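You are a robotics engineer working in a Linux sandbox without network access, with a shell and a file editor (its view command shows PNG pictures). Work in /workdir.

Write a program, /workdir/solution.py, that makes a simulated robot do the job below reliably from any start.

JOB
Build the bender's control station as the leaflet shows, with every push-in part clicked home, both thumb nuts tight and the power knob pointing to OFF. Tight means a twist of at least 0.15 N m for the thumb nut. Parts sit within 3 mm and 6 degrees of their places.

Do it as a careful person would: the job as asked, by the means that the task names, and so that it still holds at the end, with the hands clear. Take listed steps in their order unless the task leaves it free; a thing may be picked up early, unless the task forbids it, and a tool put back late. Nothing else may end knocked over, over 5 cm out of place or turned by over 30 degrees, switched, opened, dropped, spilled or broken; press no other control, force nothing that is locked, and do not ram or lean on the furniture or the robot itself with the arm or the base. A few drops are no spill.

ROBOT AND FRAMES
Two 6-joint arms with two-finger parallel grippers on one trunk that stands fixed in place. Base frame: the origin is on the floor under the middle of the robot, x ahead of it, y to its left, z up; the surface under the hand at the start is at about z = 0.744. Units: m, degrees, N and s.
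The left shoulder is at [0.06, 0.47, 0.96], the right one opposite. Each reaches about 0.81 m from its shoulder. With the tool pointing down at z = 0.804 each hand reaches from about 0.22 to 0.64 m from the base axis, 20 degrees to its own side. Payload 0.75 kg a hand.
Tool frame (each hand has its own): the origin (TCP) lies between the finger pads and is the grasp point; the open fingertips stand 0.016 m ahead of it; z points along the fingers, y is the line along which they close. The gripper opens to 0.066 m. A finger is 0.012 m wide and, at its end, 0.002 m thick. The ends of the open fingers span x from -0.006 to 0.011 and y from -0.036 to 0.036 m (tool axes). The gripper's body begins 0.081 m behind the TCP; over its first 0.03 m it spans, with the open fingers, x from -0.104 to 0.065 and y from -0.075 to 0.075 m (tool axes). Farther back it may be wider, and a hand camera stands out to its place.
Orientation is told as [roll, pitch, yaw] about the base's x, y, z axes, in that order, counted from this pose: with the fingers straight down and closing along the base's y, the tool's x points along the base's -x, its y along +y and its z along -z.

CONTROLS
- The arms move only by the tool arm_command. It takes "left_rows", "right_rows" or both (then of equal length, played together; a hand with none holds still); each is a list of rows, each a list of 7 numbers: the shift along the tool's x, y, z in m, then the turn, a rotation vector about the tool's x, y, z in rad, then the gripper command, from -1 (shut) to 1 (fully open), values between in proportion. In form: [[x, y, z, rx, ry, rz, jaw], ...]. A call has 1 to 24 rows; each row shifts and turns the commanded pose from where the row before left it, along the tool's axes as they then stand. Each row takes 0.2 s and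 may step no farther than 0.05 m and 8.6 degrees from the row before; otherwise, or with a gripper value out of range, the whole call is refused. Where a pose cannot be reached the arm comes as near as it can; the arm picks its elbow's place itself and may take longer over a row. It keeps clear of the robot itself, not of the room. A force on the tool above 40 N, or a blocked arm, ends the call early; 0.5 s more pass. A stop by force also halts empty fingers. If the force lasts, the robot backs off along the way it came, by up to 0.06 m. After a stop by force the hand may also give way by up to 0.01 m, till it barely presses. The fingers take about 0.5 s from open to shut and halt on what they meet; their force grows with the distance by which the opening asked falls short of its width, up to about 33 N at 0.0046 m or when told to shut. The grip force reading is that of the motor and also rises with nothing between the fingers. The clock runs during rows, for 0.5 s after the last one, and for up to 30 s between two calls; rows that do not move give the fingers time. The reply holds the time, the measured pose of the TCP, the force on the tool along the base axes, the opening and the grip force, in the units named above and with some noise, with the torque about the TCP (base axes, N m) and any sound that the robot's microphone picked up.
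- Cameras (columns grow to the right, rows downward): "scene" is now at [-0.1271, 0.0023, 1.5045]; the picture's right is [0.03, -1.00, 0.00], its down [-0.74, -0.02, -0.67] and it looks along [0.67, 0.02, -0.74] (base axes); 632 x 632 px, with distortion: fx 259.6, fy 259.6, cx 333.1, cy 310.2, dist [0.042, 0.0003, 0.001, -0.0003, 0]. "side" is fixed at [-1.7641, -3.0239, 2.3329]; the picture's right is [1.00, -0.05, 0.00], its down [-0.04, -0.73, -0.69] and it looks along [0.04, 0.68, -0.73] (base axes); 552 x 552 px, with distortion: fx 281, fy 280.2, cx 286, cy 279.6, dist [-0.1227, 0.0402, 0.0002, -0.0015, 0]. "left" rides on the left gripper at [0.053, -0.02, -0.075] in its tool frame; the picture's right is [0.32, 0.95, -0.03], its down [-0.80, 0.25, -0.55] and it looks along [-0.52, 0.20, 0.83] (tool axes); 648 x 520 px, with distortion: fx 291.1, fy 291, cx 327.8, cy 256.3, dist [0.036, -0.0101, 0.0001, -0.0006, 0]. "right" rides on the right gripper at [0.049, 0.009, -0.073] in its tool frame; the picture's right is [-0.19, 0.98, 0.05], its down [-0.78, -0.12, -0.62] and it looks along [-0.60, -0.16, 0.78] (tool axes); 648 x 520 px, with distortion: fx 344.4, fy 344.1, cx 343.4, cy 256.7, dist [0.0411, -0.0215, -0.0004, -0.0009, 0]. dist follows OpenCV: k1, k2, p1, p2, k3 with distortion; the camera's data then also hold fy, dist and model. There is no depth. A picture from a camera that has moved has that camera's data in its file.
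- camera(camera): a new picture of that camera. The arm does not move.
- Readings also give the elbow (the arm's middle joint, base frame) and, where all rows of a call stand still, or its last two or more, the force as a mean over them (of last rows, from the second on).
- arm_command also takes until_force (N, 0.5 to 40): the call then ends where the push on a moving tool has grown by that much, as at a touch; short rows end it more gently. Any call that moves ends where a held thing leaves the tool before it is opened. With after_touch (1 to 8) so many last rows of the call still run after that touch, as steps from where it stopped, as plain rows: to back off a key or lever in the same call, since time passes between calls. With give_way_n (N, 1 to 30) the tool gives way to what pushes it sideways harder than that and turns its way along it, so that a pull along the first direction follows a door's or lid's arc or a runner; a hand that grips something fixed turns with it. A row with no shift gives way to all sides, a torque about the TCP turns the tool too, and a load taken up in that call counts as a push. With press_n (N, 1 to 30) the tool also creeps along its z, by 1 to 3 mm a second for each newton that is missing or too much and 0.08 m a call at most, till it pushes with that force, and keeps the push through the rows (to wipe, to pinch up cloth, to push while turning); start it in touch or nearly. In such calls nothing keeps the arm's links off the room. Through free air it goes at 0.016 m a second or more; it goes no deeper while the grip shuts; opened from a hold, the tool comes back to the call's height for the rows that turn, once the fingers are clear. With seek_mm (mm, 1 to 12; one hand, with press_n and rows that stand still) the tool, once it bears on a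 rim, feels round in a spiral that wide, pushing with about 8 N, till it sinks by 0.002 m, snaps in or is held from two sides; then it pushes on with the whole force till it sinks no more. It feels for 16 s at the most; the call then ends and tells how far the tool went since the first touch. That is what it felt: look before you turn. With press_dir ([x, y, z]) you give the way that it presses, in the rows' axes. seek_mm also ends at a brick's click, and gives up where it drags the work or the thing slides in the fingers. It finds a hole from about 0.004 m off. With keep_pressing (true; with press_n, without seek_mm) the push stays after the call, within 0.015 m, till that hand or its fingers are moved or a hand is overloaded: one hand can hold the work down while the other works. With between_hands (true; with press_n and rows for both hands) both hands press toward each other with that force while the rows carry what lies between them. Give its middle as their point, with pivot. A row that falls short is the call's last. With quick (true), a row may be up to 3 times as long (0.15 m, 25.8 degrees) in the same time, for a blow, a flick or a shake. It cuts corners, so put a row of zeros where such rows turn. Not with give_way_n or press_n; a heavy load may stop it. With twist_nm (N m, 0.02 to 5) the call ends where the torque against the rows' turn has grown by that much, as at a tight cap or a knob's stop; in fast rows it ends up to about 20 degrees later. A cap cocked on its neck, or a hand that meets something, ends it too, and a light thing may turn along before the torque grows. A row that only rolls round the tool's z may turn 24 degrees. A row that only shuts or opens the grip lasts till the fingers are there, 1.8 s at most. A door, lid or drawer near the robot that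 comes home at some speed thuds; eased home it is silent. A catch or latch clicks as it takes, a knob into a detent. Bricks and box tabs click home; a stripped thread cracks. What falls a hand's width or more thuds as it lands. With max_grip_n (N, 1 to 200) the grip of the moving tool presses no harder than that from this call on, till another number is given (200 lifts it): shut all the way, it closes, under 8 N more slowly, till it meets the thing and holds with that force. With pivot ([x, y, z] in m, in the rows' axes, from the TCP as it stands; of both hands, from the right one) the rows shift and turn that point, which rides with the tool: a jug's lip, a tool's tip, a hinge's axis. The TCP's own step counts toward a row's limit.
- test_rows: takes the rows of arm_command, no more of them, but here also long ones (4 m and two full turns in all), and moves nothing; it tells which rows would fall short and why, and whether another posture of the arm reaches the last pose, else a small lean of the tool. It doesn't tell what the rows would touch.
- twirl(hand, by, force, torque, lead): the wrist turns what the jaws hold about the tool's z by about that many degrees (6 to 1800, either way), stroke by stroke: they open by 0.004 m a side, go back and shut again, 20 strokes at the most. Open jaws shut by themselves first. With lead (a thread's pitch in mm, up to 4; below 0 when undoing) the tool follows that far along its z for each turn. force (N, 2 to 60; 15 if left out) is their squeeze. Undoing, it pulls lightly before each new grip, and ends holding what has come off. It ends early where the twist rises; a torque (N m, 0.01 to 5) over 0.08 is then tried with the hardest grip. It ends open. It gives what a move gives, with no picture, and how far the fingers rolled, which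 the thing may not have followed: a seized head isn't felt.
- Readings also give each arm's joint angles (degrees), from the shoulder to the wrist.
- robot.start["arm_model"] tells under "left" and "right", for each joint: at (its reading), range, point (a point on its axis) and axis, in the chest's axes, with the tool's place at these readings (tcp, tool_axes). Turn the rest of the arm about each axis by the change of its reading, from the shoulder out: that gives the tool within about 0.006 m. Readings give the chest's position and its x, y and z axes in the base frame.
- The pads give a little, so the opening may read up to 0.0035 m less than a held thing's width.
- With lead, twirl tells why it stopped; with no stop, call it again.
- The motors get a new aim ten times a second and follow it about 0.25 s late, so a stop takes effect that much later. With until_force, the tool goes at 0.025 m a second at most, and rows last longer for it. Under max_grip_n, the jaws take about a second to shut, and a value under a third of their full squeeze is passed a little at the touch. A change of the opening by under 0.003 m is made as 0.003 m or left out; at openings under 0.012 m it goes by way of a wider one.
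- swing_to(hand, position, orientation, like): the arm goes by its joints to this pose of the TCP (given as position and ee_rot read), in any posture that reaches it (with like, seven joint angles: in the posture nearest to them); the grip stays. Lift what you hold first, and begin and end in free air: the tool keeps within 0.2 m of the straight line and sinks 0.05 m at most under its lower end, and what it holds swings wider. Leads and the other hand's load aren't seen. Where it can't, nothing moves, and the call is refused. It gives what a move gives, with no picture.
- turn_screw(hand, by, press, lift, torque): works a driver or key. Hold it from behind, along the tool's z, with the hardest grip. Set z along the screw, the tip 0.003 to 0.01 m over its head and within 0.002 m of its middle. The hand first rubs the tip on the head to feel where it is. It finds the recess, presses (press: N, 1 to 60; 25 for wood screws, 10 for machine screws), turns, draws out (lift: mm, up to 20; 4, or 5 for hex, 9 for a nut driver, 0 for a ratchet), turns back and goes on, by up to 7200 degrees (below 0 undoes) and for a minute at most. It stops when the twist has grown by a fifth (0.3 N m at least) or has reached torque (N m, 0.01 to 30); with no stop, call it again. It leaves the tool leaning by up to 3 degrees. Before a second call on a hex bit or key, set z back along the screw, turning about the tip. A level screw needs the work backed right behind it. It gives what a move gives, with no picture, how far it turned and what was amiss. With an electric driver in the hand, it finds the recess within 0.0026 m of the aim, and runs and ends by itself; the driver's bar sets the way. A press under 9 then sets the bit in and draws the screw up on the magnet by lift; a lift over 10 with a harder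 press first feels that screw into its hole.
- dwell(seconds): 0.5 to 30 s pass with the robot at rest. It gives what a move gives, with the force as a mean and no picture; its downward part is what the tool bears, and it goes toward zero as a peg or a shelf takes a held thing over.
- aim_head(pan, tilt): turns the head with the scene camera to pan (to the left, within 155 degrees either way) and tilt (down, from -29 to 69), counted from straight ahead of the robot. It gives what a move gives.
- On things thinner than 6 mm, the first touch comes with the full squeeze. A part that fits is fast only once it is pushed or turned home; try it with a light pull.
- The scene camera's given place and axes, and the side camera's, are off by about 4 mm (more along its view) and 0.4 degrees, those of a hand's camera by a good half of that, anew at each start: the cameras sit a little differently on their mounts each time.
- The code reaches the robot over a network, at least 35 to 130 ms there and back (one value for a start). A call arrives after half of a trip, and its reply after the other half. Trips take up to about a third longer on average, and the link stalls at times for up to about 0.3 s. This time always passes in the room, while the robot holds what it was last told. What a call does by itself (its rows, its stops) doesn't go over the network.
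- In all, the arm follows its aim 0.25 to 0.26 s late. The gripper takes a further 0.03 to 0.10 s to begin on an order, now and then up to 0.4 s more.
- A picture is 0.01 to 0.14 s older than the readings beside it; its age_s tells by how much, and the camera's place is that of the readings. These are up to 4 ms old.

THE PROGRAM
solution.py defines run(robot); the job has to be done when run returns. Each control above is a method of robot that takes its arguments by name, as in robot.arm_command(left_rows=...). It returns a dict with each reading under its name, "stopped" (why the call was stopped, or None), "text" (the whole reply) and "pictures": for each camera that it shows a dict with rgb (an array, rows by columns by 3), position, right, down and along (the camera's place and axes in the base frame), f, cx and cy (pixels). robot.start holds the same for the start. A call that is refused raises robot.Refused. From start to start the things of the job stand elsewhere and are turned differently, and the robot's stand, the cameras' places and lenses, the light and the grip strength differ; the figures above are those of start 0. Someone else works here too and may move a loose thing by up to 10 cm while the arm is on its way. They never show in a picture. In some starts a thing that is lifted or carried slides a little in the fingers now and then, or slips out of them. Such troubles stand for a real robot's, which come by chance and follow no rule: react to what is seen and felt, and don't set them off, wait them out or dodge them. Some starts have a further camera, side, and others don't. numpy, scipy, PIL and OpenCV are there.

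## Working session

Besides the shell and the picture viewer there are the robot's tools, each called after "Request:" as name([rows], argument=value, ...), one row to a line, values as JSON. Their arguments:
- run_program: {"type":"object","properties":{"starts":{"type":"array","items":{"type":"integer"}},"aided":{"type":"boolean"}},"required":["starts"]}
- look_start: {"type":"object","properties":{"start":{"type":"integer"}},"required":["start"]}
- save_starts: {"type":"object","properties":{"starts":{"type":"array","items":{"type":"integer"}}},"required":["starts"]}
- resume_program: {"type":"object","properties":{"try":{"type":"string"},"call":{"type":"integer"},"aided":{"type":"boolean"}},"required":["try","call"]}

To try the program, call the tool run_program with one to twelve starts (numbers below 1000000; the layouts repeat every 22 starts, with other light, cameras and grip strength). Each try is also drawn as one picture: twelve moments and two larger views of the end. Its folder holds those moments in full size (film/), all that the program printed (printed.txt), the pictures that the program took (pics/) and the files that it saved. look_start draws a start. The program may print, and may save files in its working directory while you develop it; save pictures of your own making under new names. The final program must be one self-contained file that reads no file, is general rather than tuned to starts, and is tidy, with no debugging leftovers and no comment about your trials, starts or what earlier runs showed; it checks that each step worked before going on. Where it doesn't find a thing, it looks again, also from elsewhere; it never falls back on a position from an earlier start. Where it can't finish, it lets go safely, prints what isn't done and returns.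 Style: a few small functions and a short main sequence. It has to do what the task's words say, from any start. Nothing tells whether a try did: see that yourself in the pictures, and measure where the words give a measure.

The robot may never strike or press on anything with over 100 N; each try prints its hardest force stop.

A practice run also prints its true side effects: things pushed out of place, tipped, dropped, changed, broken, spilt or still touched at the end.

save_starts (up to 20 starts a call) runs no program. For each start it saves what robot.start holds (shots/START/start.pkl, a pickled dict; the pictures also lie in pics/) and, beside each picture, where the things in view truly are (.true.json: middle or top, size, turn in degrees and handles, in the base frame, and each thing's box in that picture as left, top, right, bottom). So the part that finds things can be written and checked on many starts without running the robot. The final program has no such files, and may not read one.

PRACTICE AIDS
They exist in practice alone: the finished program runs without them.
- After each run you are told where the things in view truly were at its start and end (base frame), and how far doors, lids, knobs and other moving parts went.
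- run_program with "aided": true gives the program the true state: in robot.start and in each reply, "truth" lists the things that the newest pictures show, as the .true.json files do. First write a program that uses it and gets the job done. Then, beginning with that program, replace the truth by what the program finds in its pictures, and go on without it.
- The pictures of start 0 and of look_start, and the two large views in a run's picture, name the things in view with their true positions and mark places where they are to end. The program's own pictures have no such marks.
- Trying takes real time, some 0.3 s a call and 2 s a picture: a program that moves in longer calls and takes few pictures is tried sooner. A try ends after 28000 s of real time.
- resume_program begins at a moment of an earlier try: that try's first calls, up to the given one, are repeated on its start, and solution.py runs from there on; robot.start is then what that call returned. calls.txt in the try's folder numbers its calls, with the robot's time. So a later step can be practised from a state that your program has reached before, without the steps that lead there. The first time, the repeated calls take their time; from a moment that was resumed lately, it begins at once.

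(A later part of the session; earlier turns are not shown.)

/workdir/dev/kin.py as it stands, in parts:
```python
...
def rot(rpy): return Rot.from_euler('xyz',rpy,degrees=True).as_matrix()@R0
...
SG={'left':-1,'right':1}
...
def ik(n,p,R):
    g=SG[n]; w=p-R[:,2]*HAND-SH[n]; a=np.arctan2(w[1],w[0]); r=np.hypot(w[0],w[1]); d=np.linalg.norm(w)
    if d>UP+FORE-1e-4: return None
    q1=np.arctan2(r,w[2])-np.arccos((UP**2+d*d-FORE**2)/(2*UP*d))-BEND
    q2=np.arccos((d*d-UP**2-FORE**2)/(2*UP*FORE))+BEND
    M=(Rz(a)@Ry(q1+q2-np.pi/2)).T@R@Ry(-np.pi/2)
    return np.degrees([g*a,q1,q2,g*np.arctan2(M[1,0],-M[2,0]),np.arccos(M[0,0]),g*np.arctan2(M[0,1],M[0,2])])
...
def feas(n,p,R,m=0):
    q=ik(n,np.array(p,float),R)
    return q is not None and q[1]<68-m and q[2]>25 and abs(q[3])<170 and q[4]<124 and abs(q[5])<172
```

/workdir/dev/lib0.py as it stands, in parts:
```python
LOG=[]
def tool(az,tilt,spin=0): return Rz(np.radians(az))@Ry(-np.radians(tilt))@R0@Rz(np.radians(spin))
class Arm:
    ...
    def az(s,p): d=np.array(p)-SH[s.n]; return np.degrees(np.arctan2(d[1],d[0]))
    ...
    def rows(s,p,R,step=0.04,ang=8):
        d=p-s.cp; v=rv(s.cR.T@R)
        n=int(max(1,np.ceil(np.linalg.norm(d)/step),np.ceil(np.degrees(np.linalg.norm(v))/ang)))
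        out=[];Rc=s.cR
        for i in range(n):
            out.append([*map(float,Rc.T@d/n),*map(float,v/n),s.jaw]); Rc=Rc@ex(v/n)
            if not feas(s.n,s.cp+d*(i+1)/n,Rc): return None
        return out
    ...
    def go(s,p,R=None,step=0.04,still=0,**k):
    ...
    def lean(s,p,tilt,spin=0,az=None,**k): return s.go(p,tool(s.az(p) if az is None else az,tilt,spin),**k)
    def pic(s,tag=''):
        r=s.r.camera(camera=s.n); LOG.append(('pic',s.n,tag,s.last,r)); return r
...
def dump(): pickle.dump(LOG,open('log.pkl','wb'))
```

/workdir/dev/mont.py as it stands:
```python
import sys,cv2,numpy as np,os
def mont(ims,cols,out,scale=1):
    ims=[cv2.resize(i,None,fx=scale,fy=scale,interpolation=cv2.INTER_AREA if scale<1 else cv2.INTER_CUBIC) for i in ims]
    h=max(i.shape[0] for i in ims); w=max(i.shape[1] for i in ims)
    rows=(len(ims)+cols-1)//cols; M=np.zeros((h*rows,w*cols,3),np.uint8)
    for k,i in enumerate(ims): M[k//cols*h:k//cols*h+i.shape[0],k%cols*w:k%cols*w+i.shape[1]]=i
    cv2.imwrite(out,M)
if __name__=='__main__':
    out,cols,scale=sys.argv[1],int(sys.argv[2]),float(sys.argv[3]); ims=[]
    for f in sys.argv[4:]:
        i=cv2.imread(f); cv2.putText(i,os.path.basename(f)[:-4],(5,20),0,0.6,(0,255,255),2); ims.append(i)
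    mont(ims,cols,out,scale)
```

Request:
run_program(starts=[0])

```text
start 0: the program ran to its end; ended at 60 s after 63 calls; force stops 0; side effects: none; picture: runs/005_start0/film.png
truly, at the start (base frame, m): control station base middle [0.535, 0.02, 0.782], turned -100.0 degrees; control station cover middle [0.572, 0.31, 0.781], turned -77.0 degrees; plug-in relay middle [0.423, -0.074, 0.766], turned 150.0 degrees; plug-in relay middle [0.51, -0.259, 0.766], turned 177.0 degrees; fuse carrier middle [0.555, -0.175, 0.761], turned -172.0 degrees; fuse carrier middle [0.51, -0.219, 0.761], turned -66.0 degrees; fuse carrier middle [0.557, -0.279, 0.761], turned -58.0 degrees; green contact block middle [0.575, -0.219, 0.764], turned 93.0 degrees; green contact block middle [0.626, -0.146, 0.764], turned -6.0 degrees; red contact block middle [0.343, -0.209, 0.764], turned -94.0 degrees; green button cap middle [0.388, -0.387, 0.756], turned -99.0 degrees; black button cap middle [0.373, 0.239, 0.756], turned -118.0 degrees; stop button cap middle [0.515, -0.318, 0.761], turned -78.0 degrees; power knob middle [0.352, 0.365, 0.76], turned -80.0 degrees; pilot bulb middle [0.292, 0.3, 0.755], turned -44.0 degrees; lamp lens middle [0.583, -0.344, 0.757], turned -76.0 degrees
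truly, at the end (base frame, m): control station base middle [0.535, 0.02, 0.782], turned -100.0 degrees; control station cover middle [0.566, 0.313, 0.781], turned -78.0 degrees; plug-in relay middle [0.423, -0.074, 0.766], turned 150.0 degrees; plug-in relay middle [0.496, -0.284, 0.756], turned 159.0 degrees; fuse carrier middle [0.555, -0.175, 0.761], turned -172.0 degrees; fuse carrier middle [0.51, -0.219, 0.761], turned -66.0 degrees; fuse carrier middle [0.561, -0.247, 0.751], turned -60.0 degrees; green contact block middle [0.576, -0.218, 0.764], turned 87.0 degrees; green contact block middle [0.626, -0.146, 0.764], turned -6.0 degrees; red contact block middle [0.343, -0.209, 0.764], turned -94.0 degrees; green button cap middle [0.388, -0.387, 0.756], turned -99.0 degrees; black button cap middle [0.373, 0.239, 0.756], turned -118.0 degrees; stop button cap middle [0.534, -0.273, 0.761], turned 44.0 degrees; power knob middle [0.35, 0.329, 0.757], turned 72.0 degrees; pilot bulb middle [0.292, 0.3, 0.755], turned -44.0 degrees; lamp lens middle [0.583, -0.344, 0.757], turned -76.0 degrees
0.5 115.4   1.1  76.6  -0.3] dq [-0.09  0.92  1.15  1.1  -0.57 -0.3 ]
left t 38.6 cmd [0.37 0.37 0.79] err [-4.7 -0.7  1.3] [-0.6  0.1  0.2] F [-3.1  1.9  2.6] w 0.0659 q [ 17.9  16.3 126.9   1.1  36.7  -0.7] dq [ 0.02 -0.85  0.96  1.1  -0.21 -0.7 ]
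INFEASIBLE left [0.35  0.365 0.79 ] [  19.9037    9.742   151.0081 -180.       10.75   -180.    ]
left t 40.1 cmd [0.3  0.29 0.79] err [-2.5 -0.1 -3.3] [-0.1  0.7  0.4] F [ 3.8 -2.9 -3.4] w 0.0659 q [ 36.9  14.4 131.7   0.8  34.4  -0.4] dq [ 0.03  0.41  0.09  0.8  -0.   -0.4 ]
INFEASIBLE left [0.29 0.3  0.77] [  36.4692   12.493   152.3729  180.        9.8659 -180.    ]
INFEASIBLE left [0.36 0.25 0.79] [  36.2538   16.6294  140.9541 -180.       12.5835  180.    ]
left t 41.6 cmd [0.36 0.25 0.87] err [-5.4  2.  -4.6] [ 0.2  1.2 -0. ] F [-1.7  0.5 -2.1] w 0.0659 q [ 36.3  13.1 112.3   0.5  55.8  -0.4] dq [ 0.05  0.26  0.62  0.5   0.32 -0.4 ]
left t 43.9 cmd [0.57 0.37 0.85] err [-2.9 -3.9  2.7] [-1.   0.1 -0.4] F [-7.5  1.7 -0.8] w 0.0659 q [11.2 39.1 70.9  1.  70.  -0.6] dq [ 0.11 -0.73  0.71  1.    0.02 -0.6 ]
left t 45.2 cmd [0.59 0.3  0.85] err [-1.4 -0.2  3.3] [-0.9 -0.   0.3] F [-8.9  2.9 -0.4] w 0.0659 q [17.5 47.6 54.9  0.9 77.2 -0.2] dq [-0.28 -0.78  0.76  0.9  -0.27 -0.2 ]
left t 47.1 cmd [0.57 0.31 0.85] err [ -2.5  -3.  -13.5] [-0.5  1.8  0.1] F [ 5.1 -2.8 -2. ] w 0.0659 q [ 17.6  28.1 102.1   2.4  16.6  -1.5] dq [ 0.18  1.66 -0.48  2.4   0.61 -1.5 ]
left t 49.1 cmd [0.66 0.12 0.88] err [-0.4 -0.6  3.3] [-0.4  0.2  0.2] F [-4.3  4.7  2.3] w 0.0659 q [ 35.2  47.7  69.  -74.   18.1  84.2] dq [ 0.02 -0.32 -0.06  1.89  0.16 -1.42]
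left t 50.5 cmd [0.69 0.12 0.95] err [ -3.3  -2.4 -12.8] [ 0.2  1.1 -0.2] F [-4.4  3.5 -0.9] w 0.0659 q [ 33.9  47.6  60.4 -61.5  19.   68.7] dq [ 0.24  0.62  0.57  0.17 -0.23  0.3 ]
left t 52.5 cmd [0.53 0.05 0.87] err [-1.8 -2.2  4.7] [-0.3 -0.1  0.2] F [-6.6  5.9  0.5] w 0.0659 q [42.1 45.1 59.2 -0.1 50.4  0.6] dq [ 0.32 -0.49  0.03 -0.1   0.17  0.6 ]
left t 53.8 cmd [0.5  0.06 0.83] err [-0.3  0.7  6.6] [-0.3 -0.1  0.3] F [-7.1  5.8  0.3] w 0.0659 q [42.9 51.8 50.9  0.1 67.   0.3] dq [-0.08 -0.88  0.5   0.1   0.08  0.3 ]
left t 55.5 cmd [ 0.44 -0.04  0.82] err [  1.5   3.8 -17.4] [1.5 1.3 0.2] F [ 4.9 -7.  -2.6] w 0.0659 q [52.9 48.1 71.1  0.5 27.8 -0.6] dq [-0.41  2.06 -1.09  0.5   1.03 -0.6 ]
left t 59.4 cmd [0.35 0.5  1.  ] err [ -1.4  -1.  -13.5] [-1.7  1.4 -0.2] F [ 0.8 -0.4 -2.6] w 0.0659 q [ -6.7 -10.  115.4   1.5  76.3  -1.4] dq [-0.79  1.42  1.15  1.5  -0.87 -1.4 ]
```

```bash
cd /workdir; d=$(ls -d runs/* | tail -1); cat $d/printed.txt; ls $d/pics/*.png | tr '\n' ' '
```

```text
left t 2.9 cmd [0.35 0.5  1.  ] err [ 2.1 -1.4 -1.8] [-1.1  0.7 -0.1] F [3.8 0.1 1.7] w 0.0659 q [ -6.3 -10.5 113.6   1.   77.7  -0.7] dq [-0.39  0.92 -0.65  1.    0.53 -0.7 ]
right t 5.1 cmd [ 0.45 -0.2   0.9 ] err [-6.  -0.9  1.8] [ 0.2  0.4 -0.1] F [-5.1 -3.3 -0.1] w 0.0659 q [34.9 26.4 83.2  0.4 70.6  0.1] dq [ 0.2  -1.07  1.35  0.4  -0.08  0.1 ]
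right t 6.6 cmd [ 0.5  -0.26  0.81] err [-4.8  2.9 -0.1] [0.5 0.7 0.1] F [-5.7 -2.2  0.8] w 0.0659 q [25.8 37.1 83.7  0.8 59.6 -0.3] dq [ 0.29 -0.26  0.43  0.8   0.23 -0.3 ]
right t 7.8 cmd [ 0.55 -0.24  0.81] err [-2.3  4.7 -1.3] [0.7 0.4 0.3] F [-8.6 -3.6  0.7] w 0.0659 q [25.4 47.7 63.7  0.9 68.7 -0.3] dq [ 0.26  0.08  0.08  0.9  -0.06 -0.3 ]
right t 9.3 cmd [ 0.56 -0.33  0.81] err [ -6.6   4.4 -18.1] [0.2 2.  0.1] F [ 5.2  1.8 -1.9] w 0.0659 q [16.  45.1 72.4  0.8 64.5 -0.2] dq [ 0.36  2.03  0.02  0.8  -0.05 -0.2 ]
right t 10.6 cmd [ 0.56 -0.4   0.8 ] err [ -6.3   5.6 -20.4] [0.5 2.  0. ] F [ 7.8  2.2 -1.4] w 0.0659 q [ 8.4 43.7 77.8  1.  60.4 -0.2] dq [ 0.43  2.33 -0.01  1.   -0.42 -0.2 ]
right t 12.3 cmd [ 0.54  -0.42   0.775] err [ -3.5   7.3 -12. ] [0.7 1.6 0.1] F [ 5.4  1.  -1.8] w 0.0659 q [  6.6  32.1 112.3   4.3   7.1  -3.4] dq [ 0.65  1.59 -0.54  4.3   0.44 -3.4 ]
INFEASIBLE right [ 0.56 -0.38  0.81] [  10.204    28.1983  116.6878  180.        9.8861 -180.    ]
INFEASIBLE right [ 0.5  -0.32  0.82] [  18.8247   21.7875  126.6691 -180.       13.4566 -180.    ]
INFEASIBLE right [ 0.55 -0.25  0.83] [  24.1791   28.6603  109.5839 -180.        3.2442  180.    ]
right t 14.7 cmd [ 0.6  -0.18  0.83] err [-2.2  1.7  0. ] [ 0.2  0.2 -0.1] F [-5.6 -2.6  0.2] w 0.0659 q [28.5 38.8 89.2  0.1  7.1  0.2] dq [ 0.26 -0.25  0.31  0.1   0.04  0.2 ]
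right t 16.5 cmd [ 0.65 -0.13  0.86] err [-0.1  0.3 -3.2] [ 0.4  0.7 -0. ] F [-4.2 -4.4  2.2] w 0.0659 q [ 36.4  48.9  72.  -83.7  22.5  97.8] dq [-0.04  0.29 -0.26  1.65 -0.26 -1.12]
right t 18.0 cmd [ 0.68 -0.13  0.94] err [ -1.4   1.3 -32.8] [-0.9  2.7  0.2] F [-0.3 -0.6 -2. ] w 0.0659 q [ 35.   48.7  63.4 -70.5  23.3  80.7] dq [ 0.07  2.81 -0.52  2.19 -0.28 -1.63]
right t 19.5 cmd [ 0.66 -0.03  0.94] err [-1.5 -5.  -1. ] [ 0.   0.7 -0.6] F [-6.2 -5.5  1. ] w 0.0659 q [ 39.6  52.1  51.9 -48.1  18.3  53.5] dq [-0.22 -1.02  1.94 -0.73 -0.06  1.24]
right t 20.8 cmd [ 0.64 -0.03  0.88] err [ 5.6 -0.8  7.8] [ 0.6 -0.3 -0.5] F [1.7 1.8 1.6] w 0.0659 q [ 40.6  54.9  54.2 -50.9  17.8  57.9] dq [-0.32  0.17 -1.51  2.29  0.54 -2.13]
right t 22.5 cmd [0.53 0.   0.87] err [ -1.6  -3.3 -27.5] [-1.2  1.3 -0.4] F [ 2.3  3.4 -2.7] w 0.0659 q [44.9 50.  58.9 -0.1 37.9  0.4] dq [-0.1   2.19  0.49 -0.1  -0.88  0.4 ]
right t 23.8 cmd [ 0.5  -0.02  0.84] err [ 1.9 -3.4 -1.8] [ 0.1  0.1 -0.4] F [-6.6 -6.9  0.3] w 0.0659 q [45.3 50.8 54.2  0.1 55.   0. ] dq [-0.34 -0.23  0.8   0.1  -0.57 -0.  ]
right t 25.3 cmd [ 0.42 -0.07  0.82] err [ -0.4  -0.7 -16.4] [-0.7  0.7 -0. ] F [ 5.6  5.6 -2.1] w 0.0659 q [48.  48.1 64.   0.  69.  -0.1] dq [-0.01  2.02 -0.53  0.   -0.39 -0.1 ]
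right t 27.0 cmd [ 0.36 -0.19  0.8 ] err [-1.1  0.3 -8.2] [-0.5  0.9  0.2] F [ 3.1  4.9 -1.7] w 0.0659 q [ 43.1  28.2 104.8   0.3  48.   -0.3] dq [ 0.07  1.45 -0.7   0.3   0.26 -0.3 ]
right t 30.3 cmd [ 0.36 -0.17  0.8 ] err [0.7 0.3 3.2] [ 0.5  0.1 -0.1] F [-2.9 -3.2  0.7] w 0.0659 q [ 44.8  28.2 101.9   0.6  49.6  89.5] dq [-0.2  -0.51  0.03  0.6   0.18 -0.5 ]
right t 31.6 cmd [ 0.36 -0.17  0.8 ] err [0.5 0.4 3.3] [ 0.4 -0.1 -0.3] F [-1.5 -1.4  1.6] w 0.0 q [ 44.9  28.2 101.9   0.3  49.7  89.9] dq [-0.1  -0.51  0.03  0.3   0.28 -0.1 ]
right t 32.7 cmd [ 0.36 -0.17  0.8 ] err [0.4 0.4 3.3] [ 0.3 -0.  -0.3] F [-3.6 -3.6  1. ] w 0.0331 q [ 44.9  28.2 101.9   0.3  49.7  89.9] dq [-0.1  -0.51  0.03  0.3   0.28 -0.1 ]
right t 33.8 cmd [ 0.36 -0.17  0.8 ] err [0.3 0.3 3.3] [ 0.3 -0.  -0.3] F [-3.5 -2.6  0.9] w 0.0659 q [ 44.9  28.2 101.9   0.3  49.7  89.9] dq [-0.1  -0.51  0.03  0.3   0.28 -0.1 ]
right t 36.4 cmd [ 0.35 -0.5   1.  ] err [ -2.6   3.7 -11.3] [ 1.2  1.4 -0.1] F [-0.9 -0.7 -3.5] w 0.0659 q [ -6.  -10.5 115.4   1.1  76.6  -0.3] dq [-0.09  0.92  1.15  1.1  -0.57 -0.3 ]
left t 38.6 cmd [0.37 0.37 0.79] err [-4.7 -0.7  1.3] [-0.6  0.1  0.2] F [-3.1  1.9  2.6] w 0.0659 q [ 17.9  16.3 126.9   1.1  36.7  -0.7] dq [ 0.02 -0.85  0.96  1.1  -0.21 -0.7 ]
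INFEASIBLE left [0.35  0.365 0.79 ] [  19.9037    9.742   151.0081 -180.       10.75   -180.    ]
left t 40.1 cmd [0.3  0.29 0.79] err [-2.5 -0.1 -3.3] [-0.1  0.7  0.4] F [ 3.8 -2.9 -3.4] w 0.0659 q [ 36.9  14.4 131.7   0.8  34.4  -0.4] dq [ 0.03  0.41  0.09  0.8  -0.   -0.4 ]
INFEASIBLE left [0.29 0.3  0.77] [  36.4692   12.493   152.3729  180.        9.8659 -180.    ]
INFEASIBLE left [0.36 0.25 0.79] [  36.2538   16.6294  140.9541 -180.       12.5835  180.    ]
left t 41.6 cmd [0.36 0.25 0.87] err [-5.4  2.  -4.6] [ 0.2  1.2 -0. ] F [-1.7  0.5 -2.1] w 0.0659 q [ 36.3  13.1 112.3   0.5  55.8  -0.4] dq [ 0.05  0.26  0.62  0.5   0.32 -0.4 ]
left t 43.9 cmd [0.57 0.37 0.85] err [-2.9 -3.9  2.7] [-1.   0.1 -0.4] F [-7.5  1.7 -0.8] w 0.0659 q [11.2 39.1 70.9  1.  70.  -0.6] dq [ 0.11 -0.73  0.71  1.    0.02 -0.6 ]
left t 45.2 cmd [0.59 0.3  0.85] err [-1.4 -0.2  3.3] [-0.9 -0.   0.3] F [-8.9  2.9 -0.4] w 0.0659 q [17.5 47.6 54.9  0.9 77.2 -0.2] dq [-0.28 -0.78  0.76  0.9  -0.27 -0.2 ]
left t 47.1 cmd [0.57 0.31 0.85] err [ -2.5  -3.  -13.5] [-0.5  1.8  0.1] F [ 5.1 -2.8 -2. ] w 0.0659 q [ 17.6  28.1 102.1   2.4  16.6  -1.5] dq [ 0.18  1.66 -0.48  2.4   0.61 -1.5 ]
left t 49.1 cmd [0.66 0.12 0.88] err [-0.4 -0.6  3.3] [-0.4  0.2  0.2] F [-4.3  4.7  2.3] w 0.0659 q [ 35.2  47.7  69.  -74.   18.1  84.2] dq [ 0.02 -0.32 -0.06  1.89  0.16 -1.42]
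left t 50.5 cmd [0.69 0.12 0.95] err [ -3.3  -2.4 -12.8] [ 0.2  1.1 -0.2] F [-4.4  3.5 -0.9] w 0.0659 q [ 33.9  47.6  60.4 -61.5  19.   68.7] dq [ 0.24  0.62  0.57  0.17 -0.23  0.3 ]
left t 52.5 cmd [0.53 0.05 0.87] err [-1.8 -2.2  4.7] [-0.3 -0.1  0.2] F [-6.6  5.9  0.5] w 0.0659 q [42.1 45.1 59.2 -0.1 50.4  0.6] dq [ 0.32 -0.49  0.03 -0.1   0.17  0.6 ]
left t 53.8 cmd [0.5  0.06 0.83] err [-0.3  0.7  6.6] [-0.3 -0.1  0.3] F [-7.1  5.8  0.3] w 0.0659 q [42.9 51.8 50.9  0.1 67.   0.3] dq [-0.08 -0.88  0.5   0.1   0.08  0.3 ]
left t 55.5 cmd [ 0.44 -0.04  0.82] err [  1.5   3.8 -17.4] [1.5 1.3 0.2] F [ 4.9 -7.  -2.6] w 0.0659 q [52.9 48.1 71.1  0.5 27.8 -0.6] dq [-0.41  2.06 -1.09  0.5   1.03 -0.6 ]
left t 59.4 cmd [0.35 0.5  1.  ] err [ -1.4  -1.  -13.5] [-1.7  1.4 -0.2] F [ 0.8 -0.4 -2.6] w 0.0659 q [ -6.7 -10.  115.4   1.5  76.3  -1.4] dq [-0.79  1.42  1.15  1.5  -0.87 -1.4 ]
runs/005_start0/pics/000_left.png runs/005_start0/pics/000_right.png runs/005_start0/pics/000_scene.png runs/005_start0/pics/000_side.png runs/005_start0/pics/004_right.png runs/005_start0/pics/006_right.png runs/005_start0/pics/008_right.png runs/005_start0/pics/010_right.png runs/005_start0/pics/013_right.png runs/005_start0/pics/015_right.png runs/005_start0/pics/017_right.png runs/005_start0/pics/020_right.png runs/005_start0/pics/022_right.png runs/005_start0/pics/024_right.png runs/005_start0/pics/026_right.png runs/005_start0/pics/029_right.png runs/005_start0/pics/031_right.png runs/005_start0/pics/033_right.png runs/005_start0/pics/035_right.png runs/005_start0/pics/038_right.png runs/005_start0/pics/040_right.png runs/005_start0/pics/042_right.png runs/005_start0/pics/047_left.png runs/005_start0/pics/049_left.png runs/005_start0/pics/052_left.png runs/005_start0/pics/054_left.png runs/005_start0/pics/056_left.png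 runs/005_start0/pics/059_left.png runs/005_start0/pics/061_left.png runs/005_start0/pics/063_left.png runs/005_start0/pics/066_left.png runs/005_start0/pics/068_left.png runs/005_start0/pics/070_left.png runs/005_start0/pics/073_left.png 
```

```bash
cd /workdir; d=runs/005_start0/pics; python3 dev/mont.py v/a.png 3 1 $d/0{04,06,08,10,13,15,17,20,22}_right.png;  python3 dev/mont.py v/b.png 3 1 $d/0{24,26,29,31,33,35,38,40,42}_right.png; python3 dev/mont.py v/c.png 3 1 $d/0{47,49,54,56,61,63,66,68,70}_left.png
```

```text
(no output)
```

View /workdir/v/a.png

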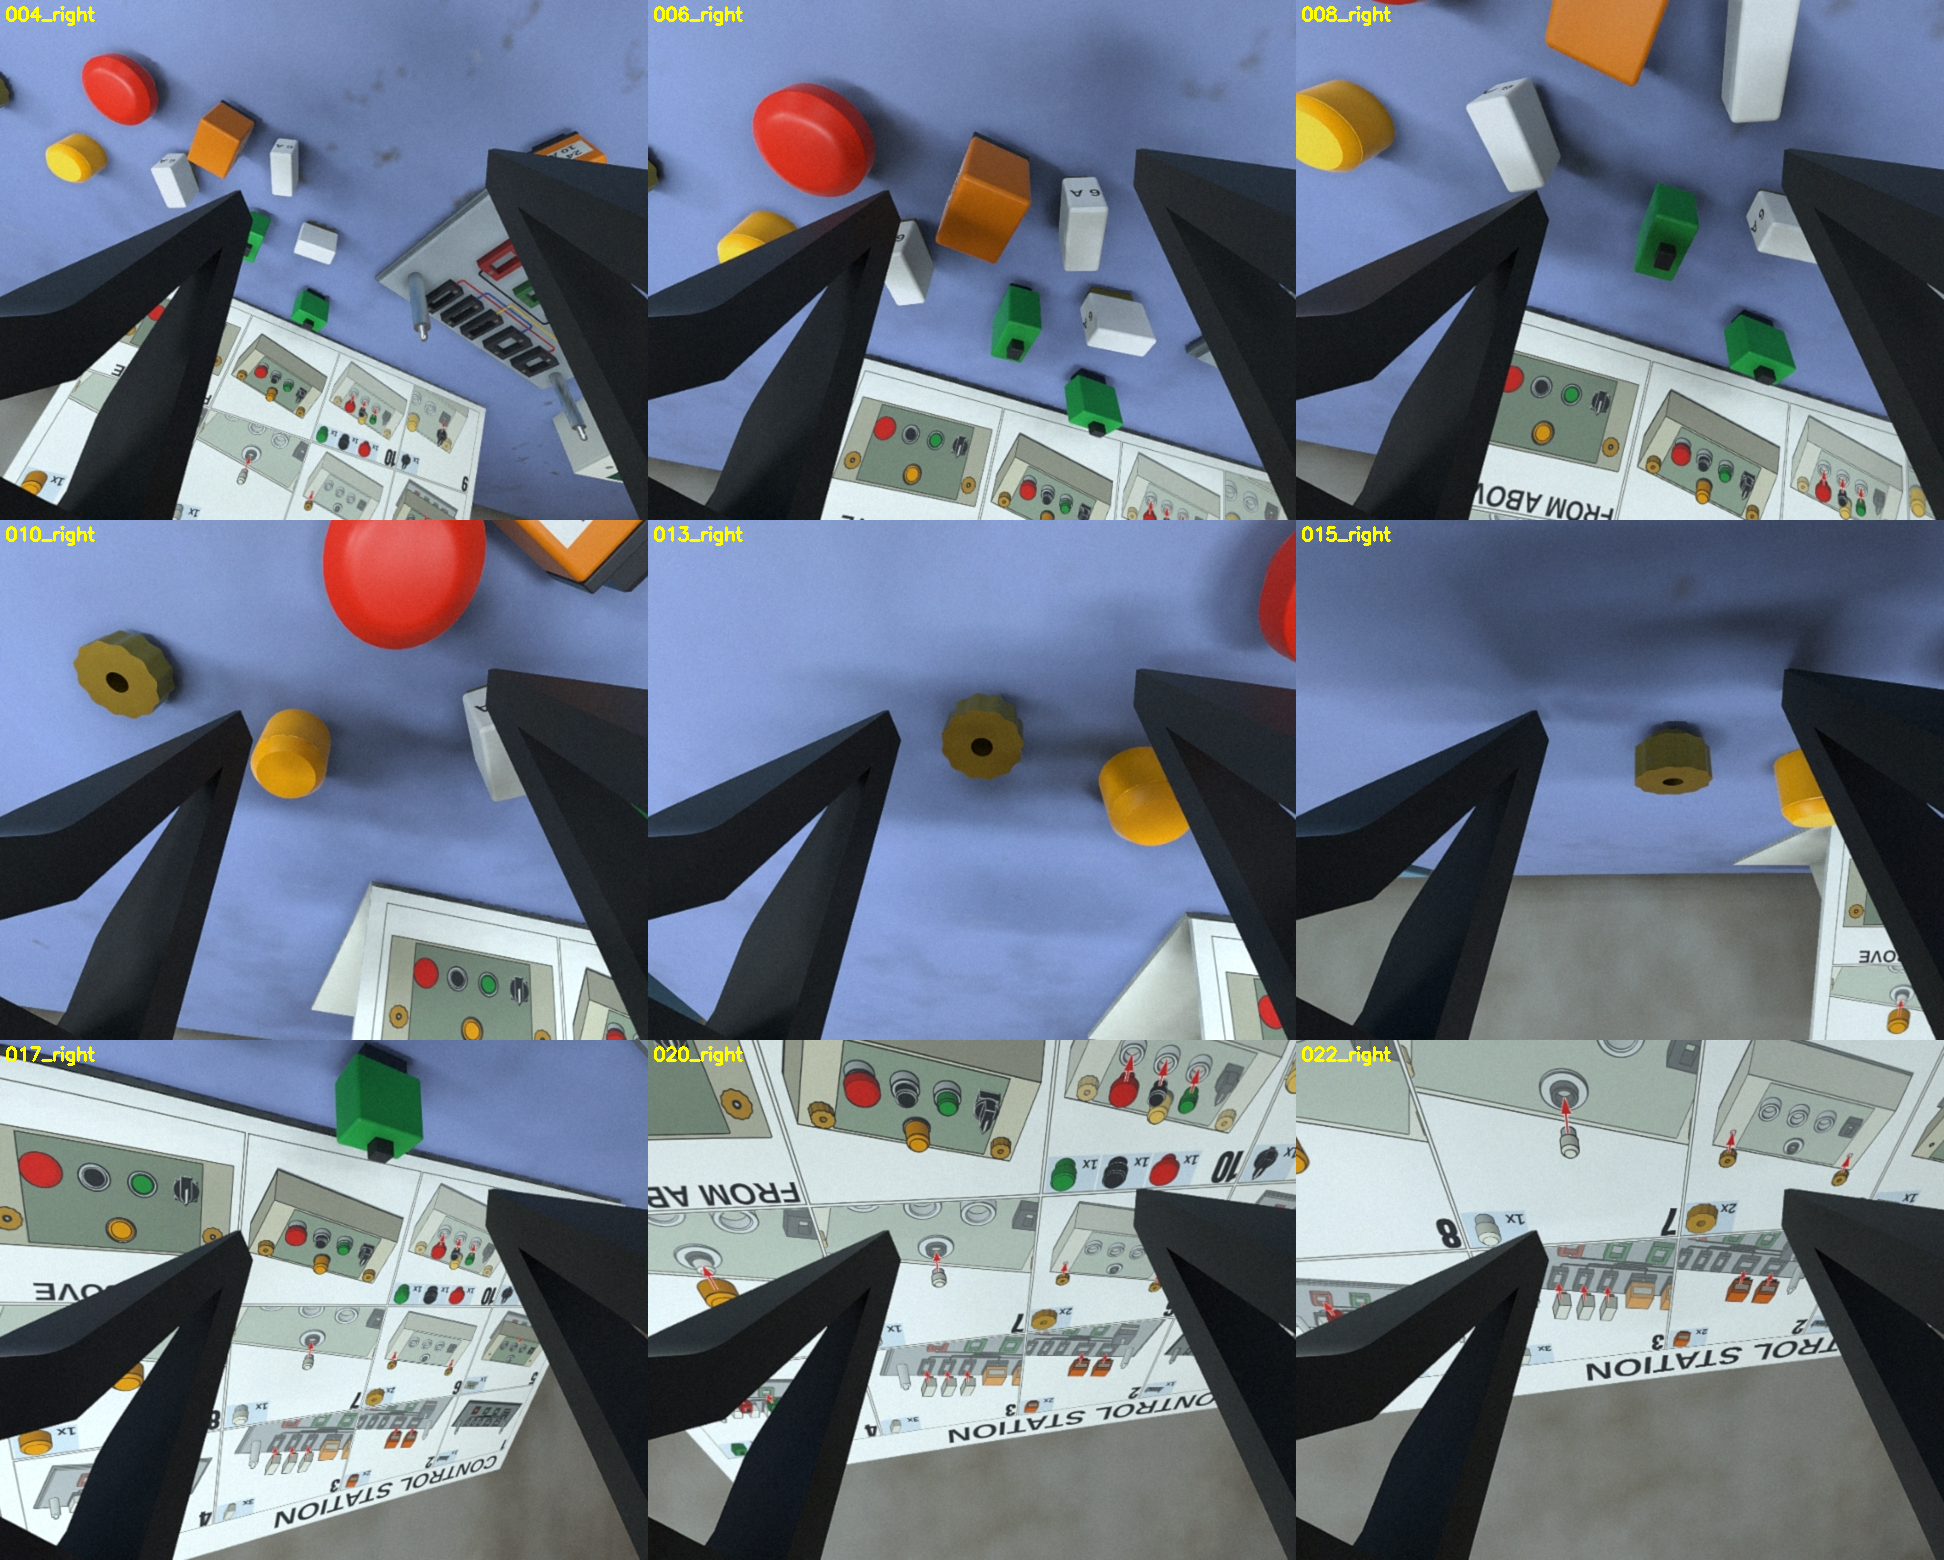

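View /workdir/v/b.png

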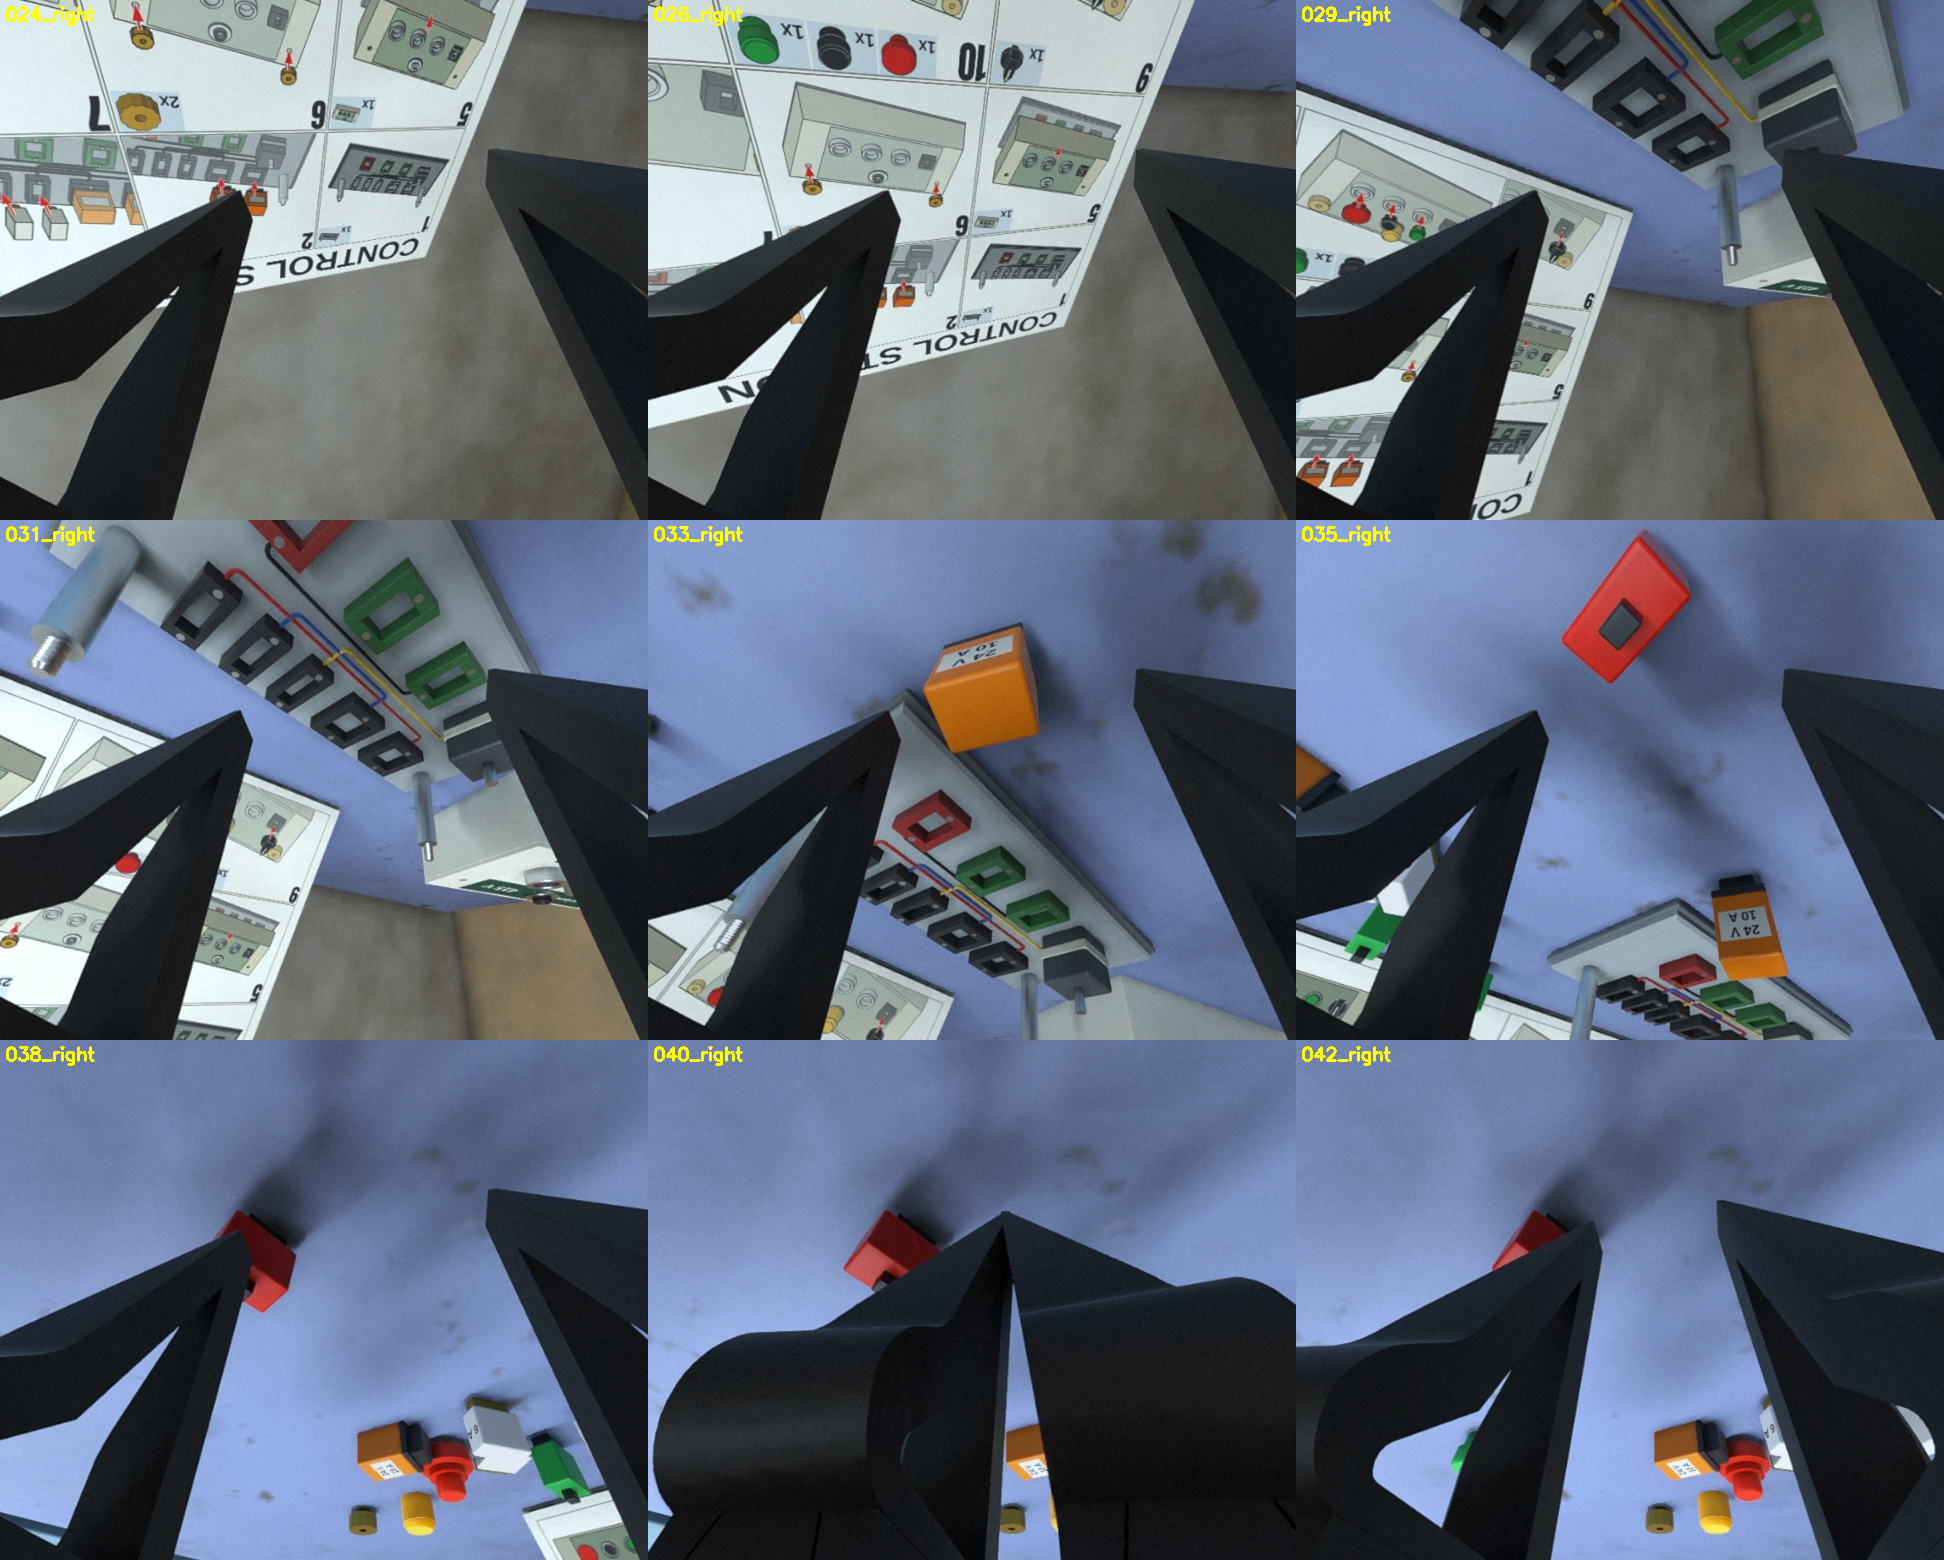

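View /workdir/v/c.png

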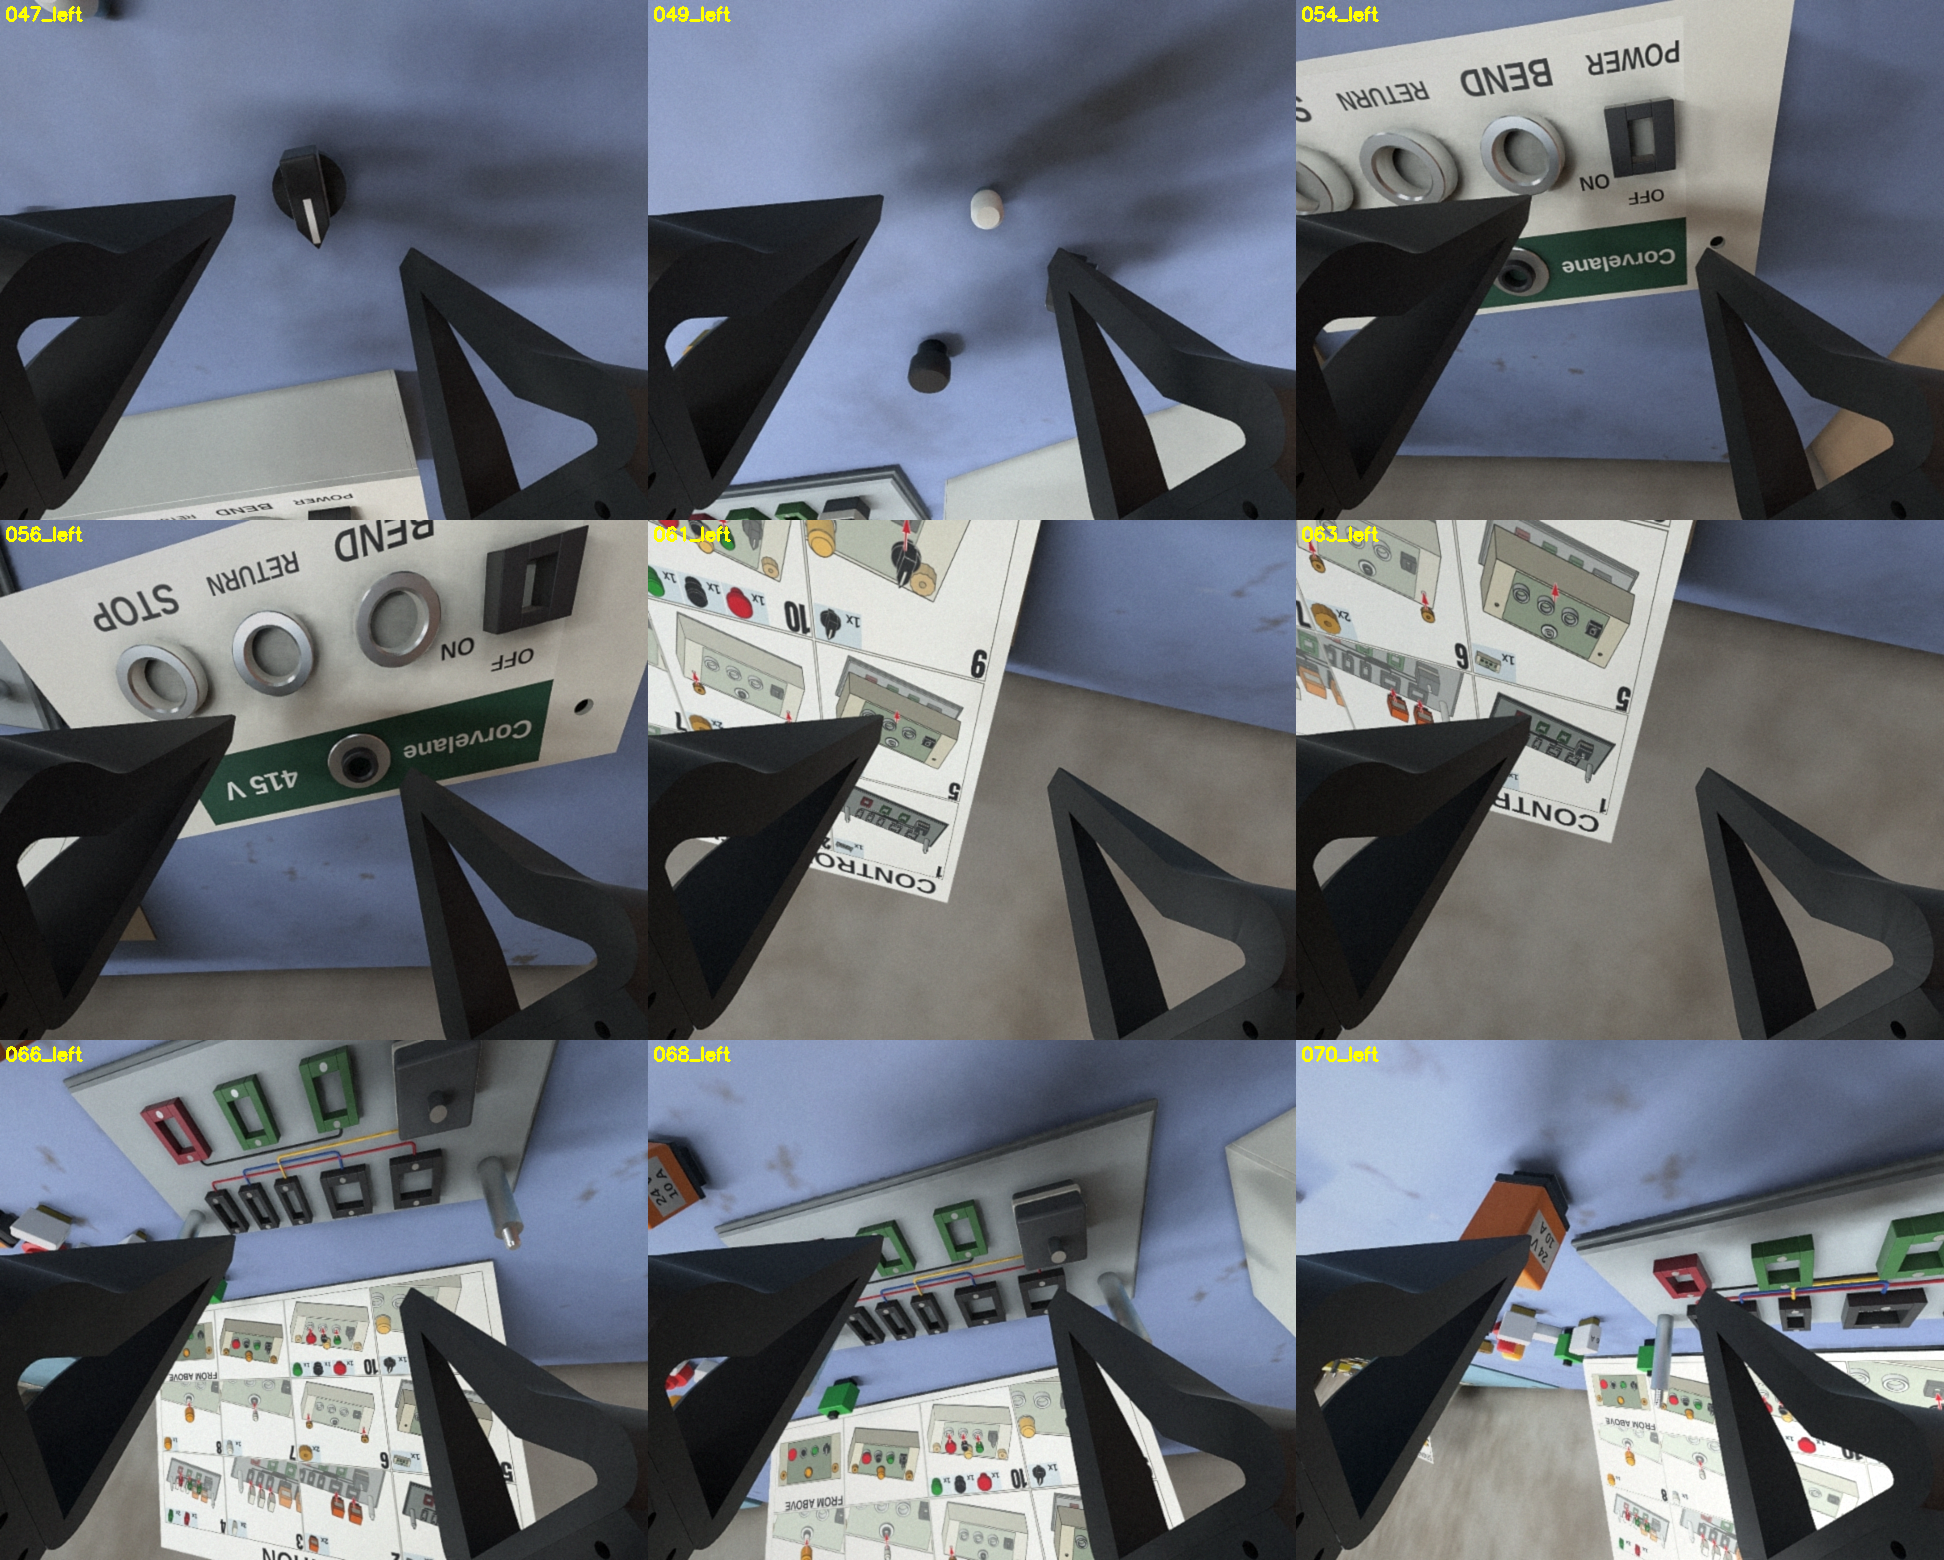

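```bash
cd /workdir; cat dev/kin.py dev/lib0.py > solution.py; cat >> solution.py <<'E'
def run(robot):
    rng=np.random.default_rng(int(robot.start['pictures']['left']['f']*10))
    A={n:Arm(robot,n) for n in('left','right')}
    T={t['name']:np.array(t['centre']) for t in robot.start['truth']}
    LOG.append(('start',None,None,None,robot.start))
    for n,a in A.items(): a.lean([0.3,-SG[n]*0.65,1.05],0)
    r=robot.camera(camera='scene'); LOG.append(('pic','scene','',None,r))
    for n,a in A.items():
        P=robot.start['pictures'][n]; Rs=rot(robot.start[n+'_ee_rot']); ps=np.array(robot.start[n+'_position'])
        mR=Rs.T@np.array([P['right'],P['down'],P['along']]).T; mp=Rs.T@(P['position']-ps)
        a.lean([0.4,-SG[n]*0.25,1.0],0)
        for name,cnt in [('control station base',30)]+([('control station cover',25)] if n=='left' else []):
            k=0
            for it in range(200000):
                p=rng.uniform([0.28,-0.3,0.89],[0.56,0.65,1.05]); R=tool(a.az(p)+rng.uniform(-60,60),rng.uniform(-25,40),rng.uniform(-90,90)*(rng.random()<.5))
                c=(R@mR).T@(T[name]-p-R@mp)
                if not(0.1<c[2]<0.28 and abs(c[0]/c[2])<0.45 and -0.55<c[1]/c[2]<-0.05): continue
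                if not feas(n,p,R) or ik(n,p,R)[4]<25 or ik(n,p,R)[2]<35 or abs(ik(n,p,R)[3])>80: continue
                if a.rows(p,R) is None: continue
                a.go(p,R,still=3); a.pic(name); k+=1
                if k>=cnt: break
        a.lean([0.35,-SG[n]*0.2,1.0],0)
        a.lean([0.3,-SG[n]*0.65,1.05],0)
    dump()
E
```

```text
(no output)
```

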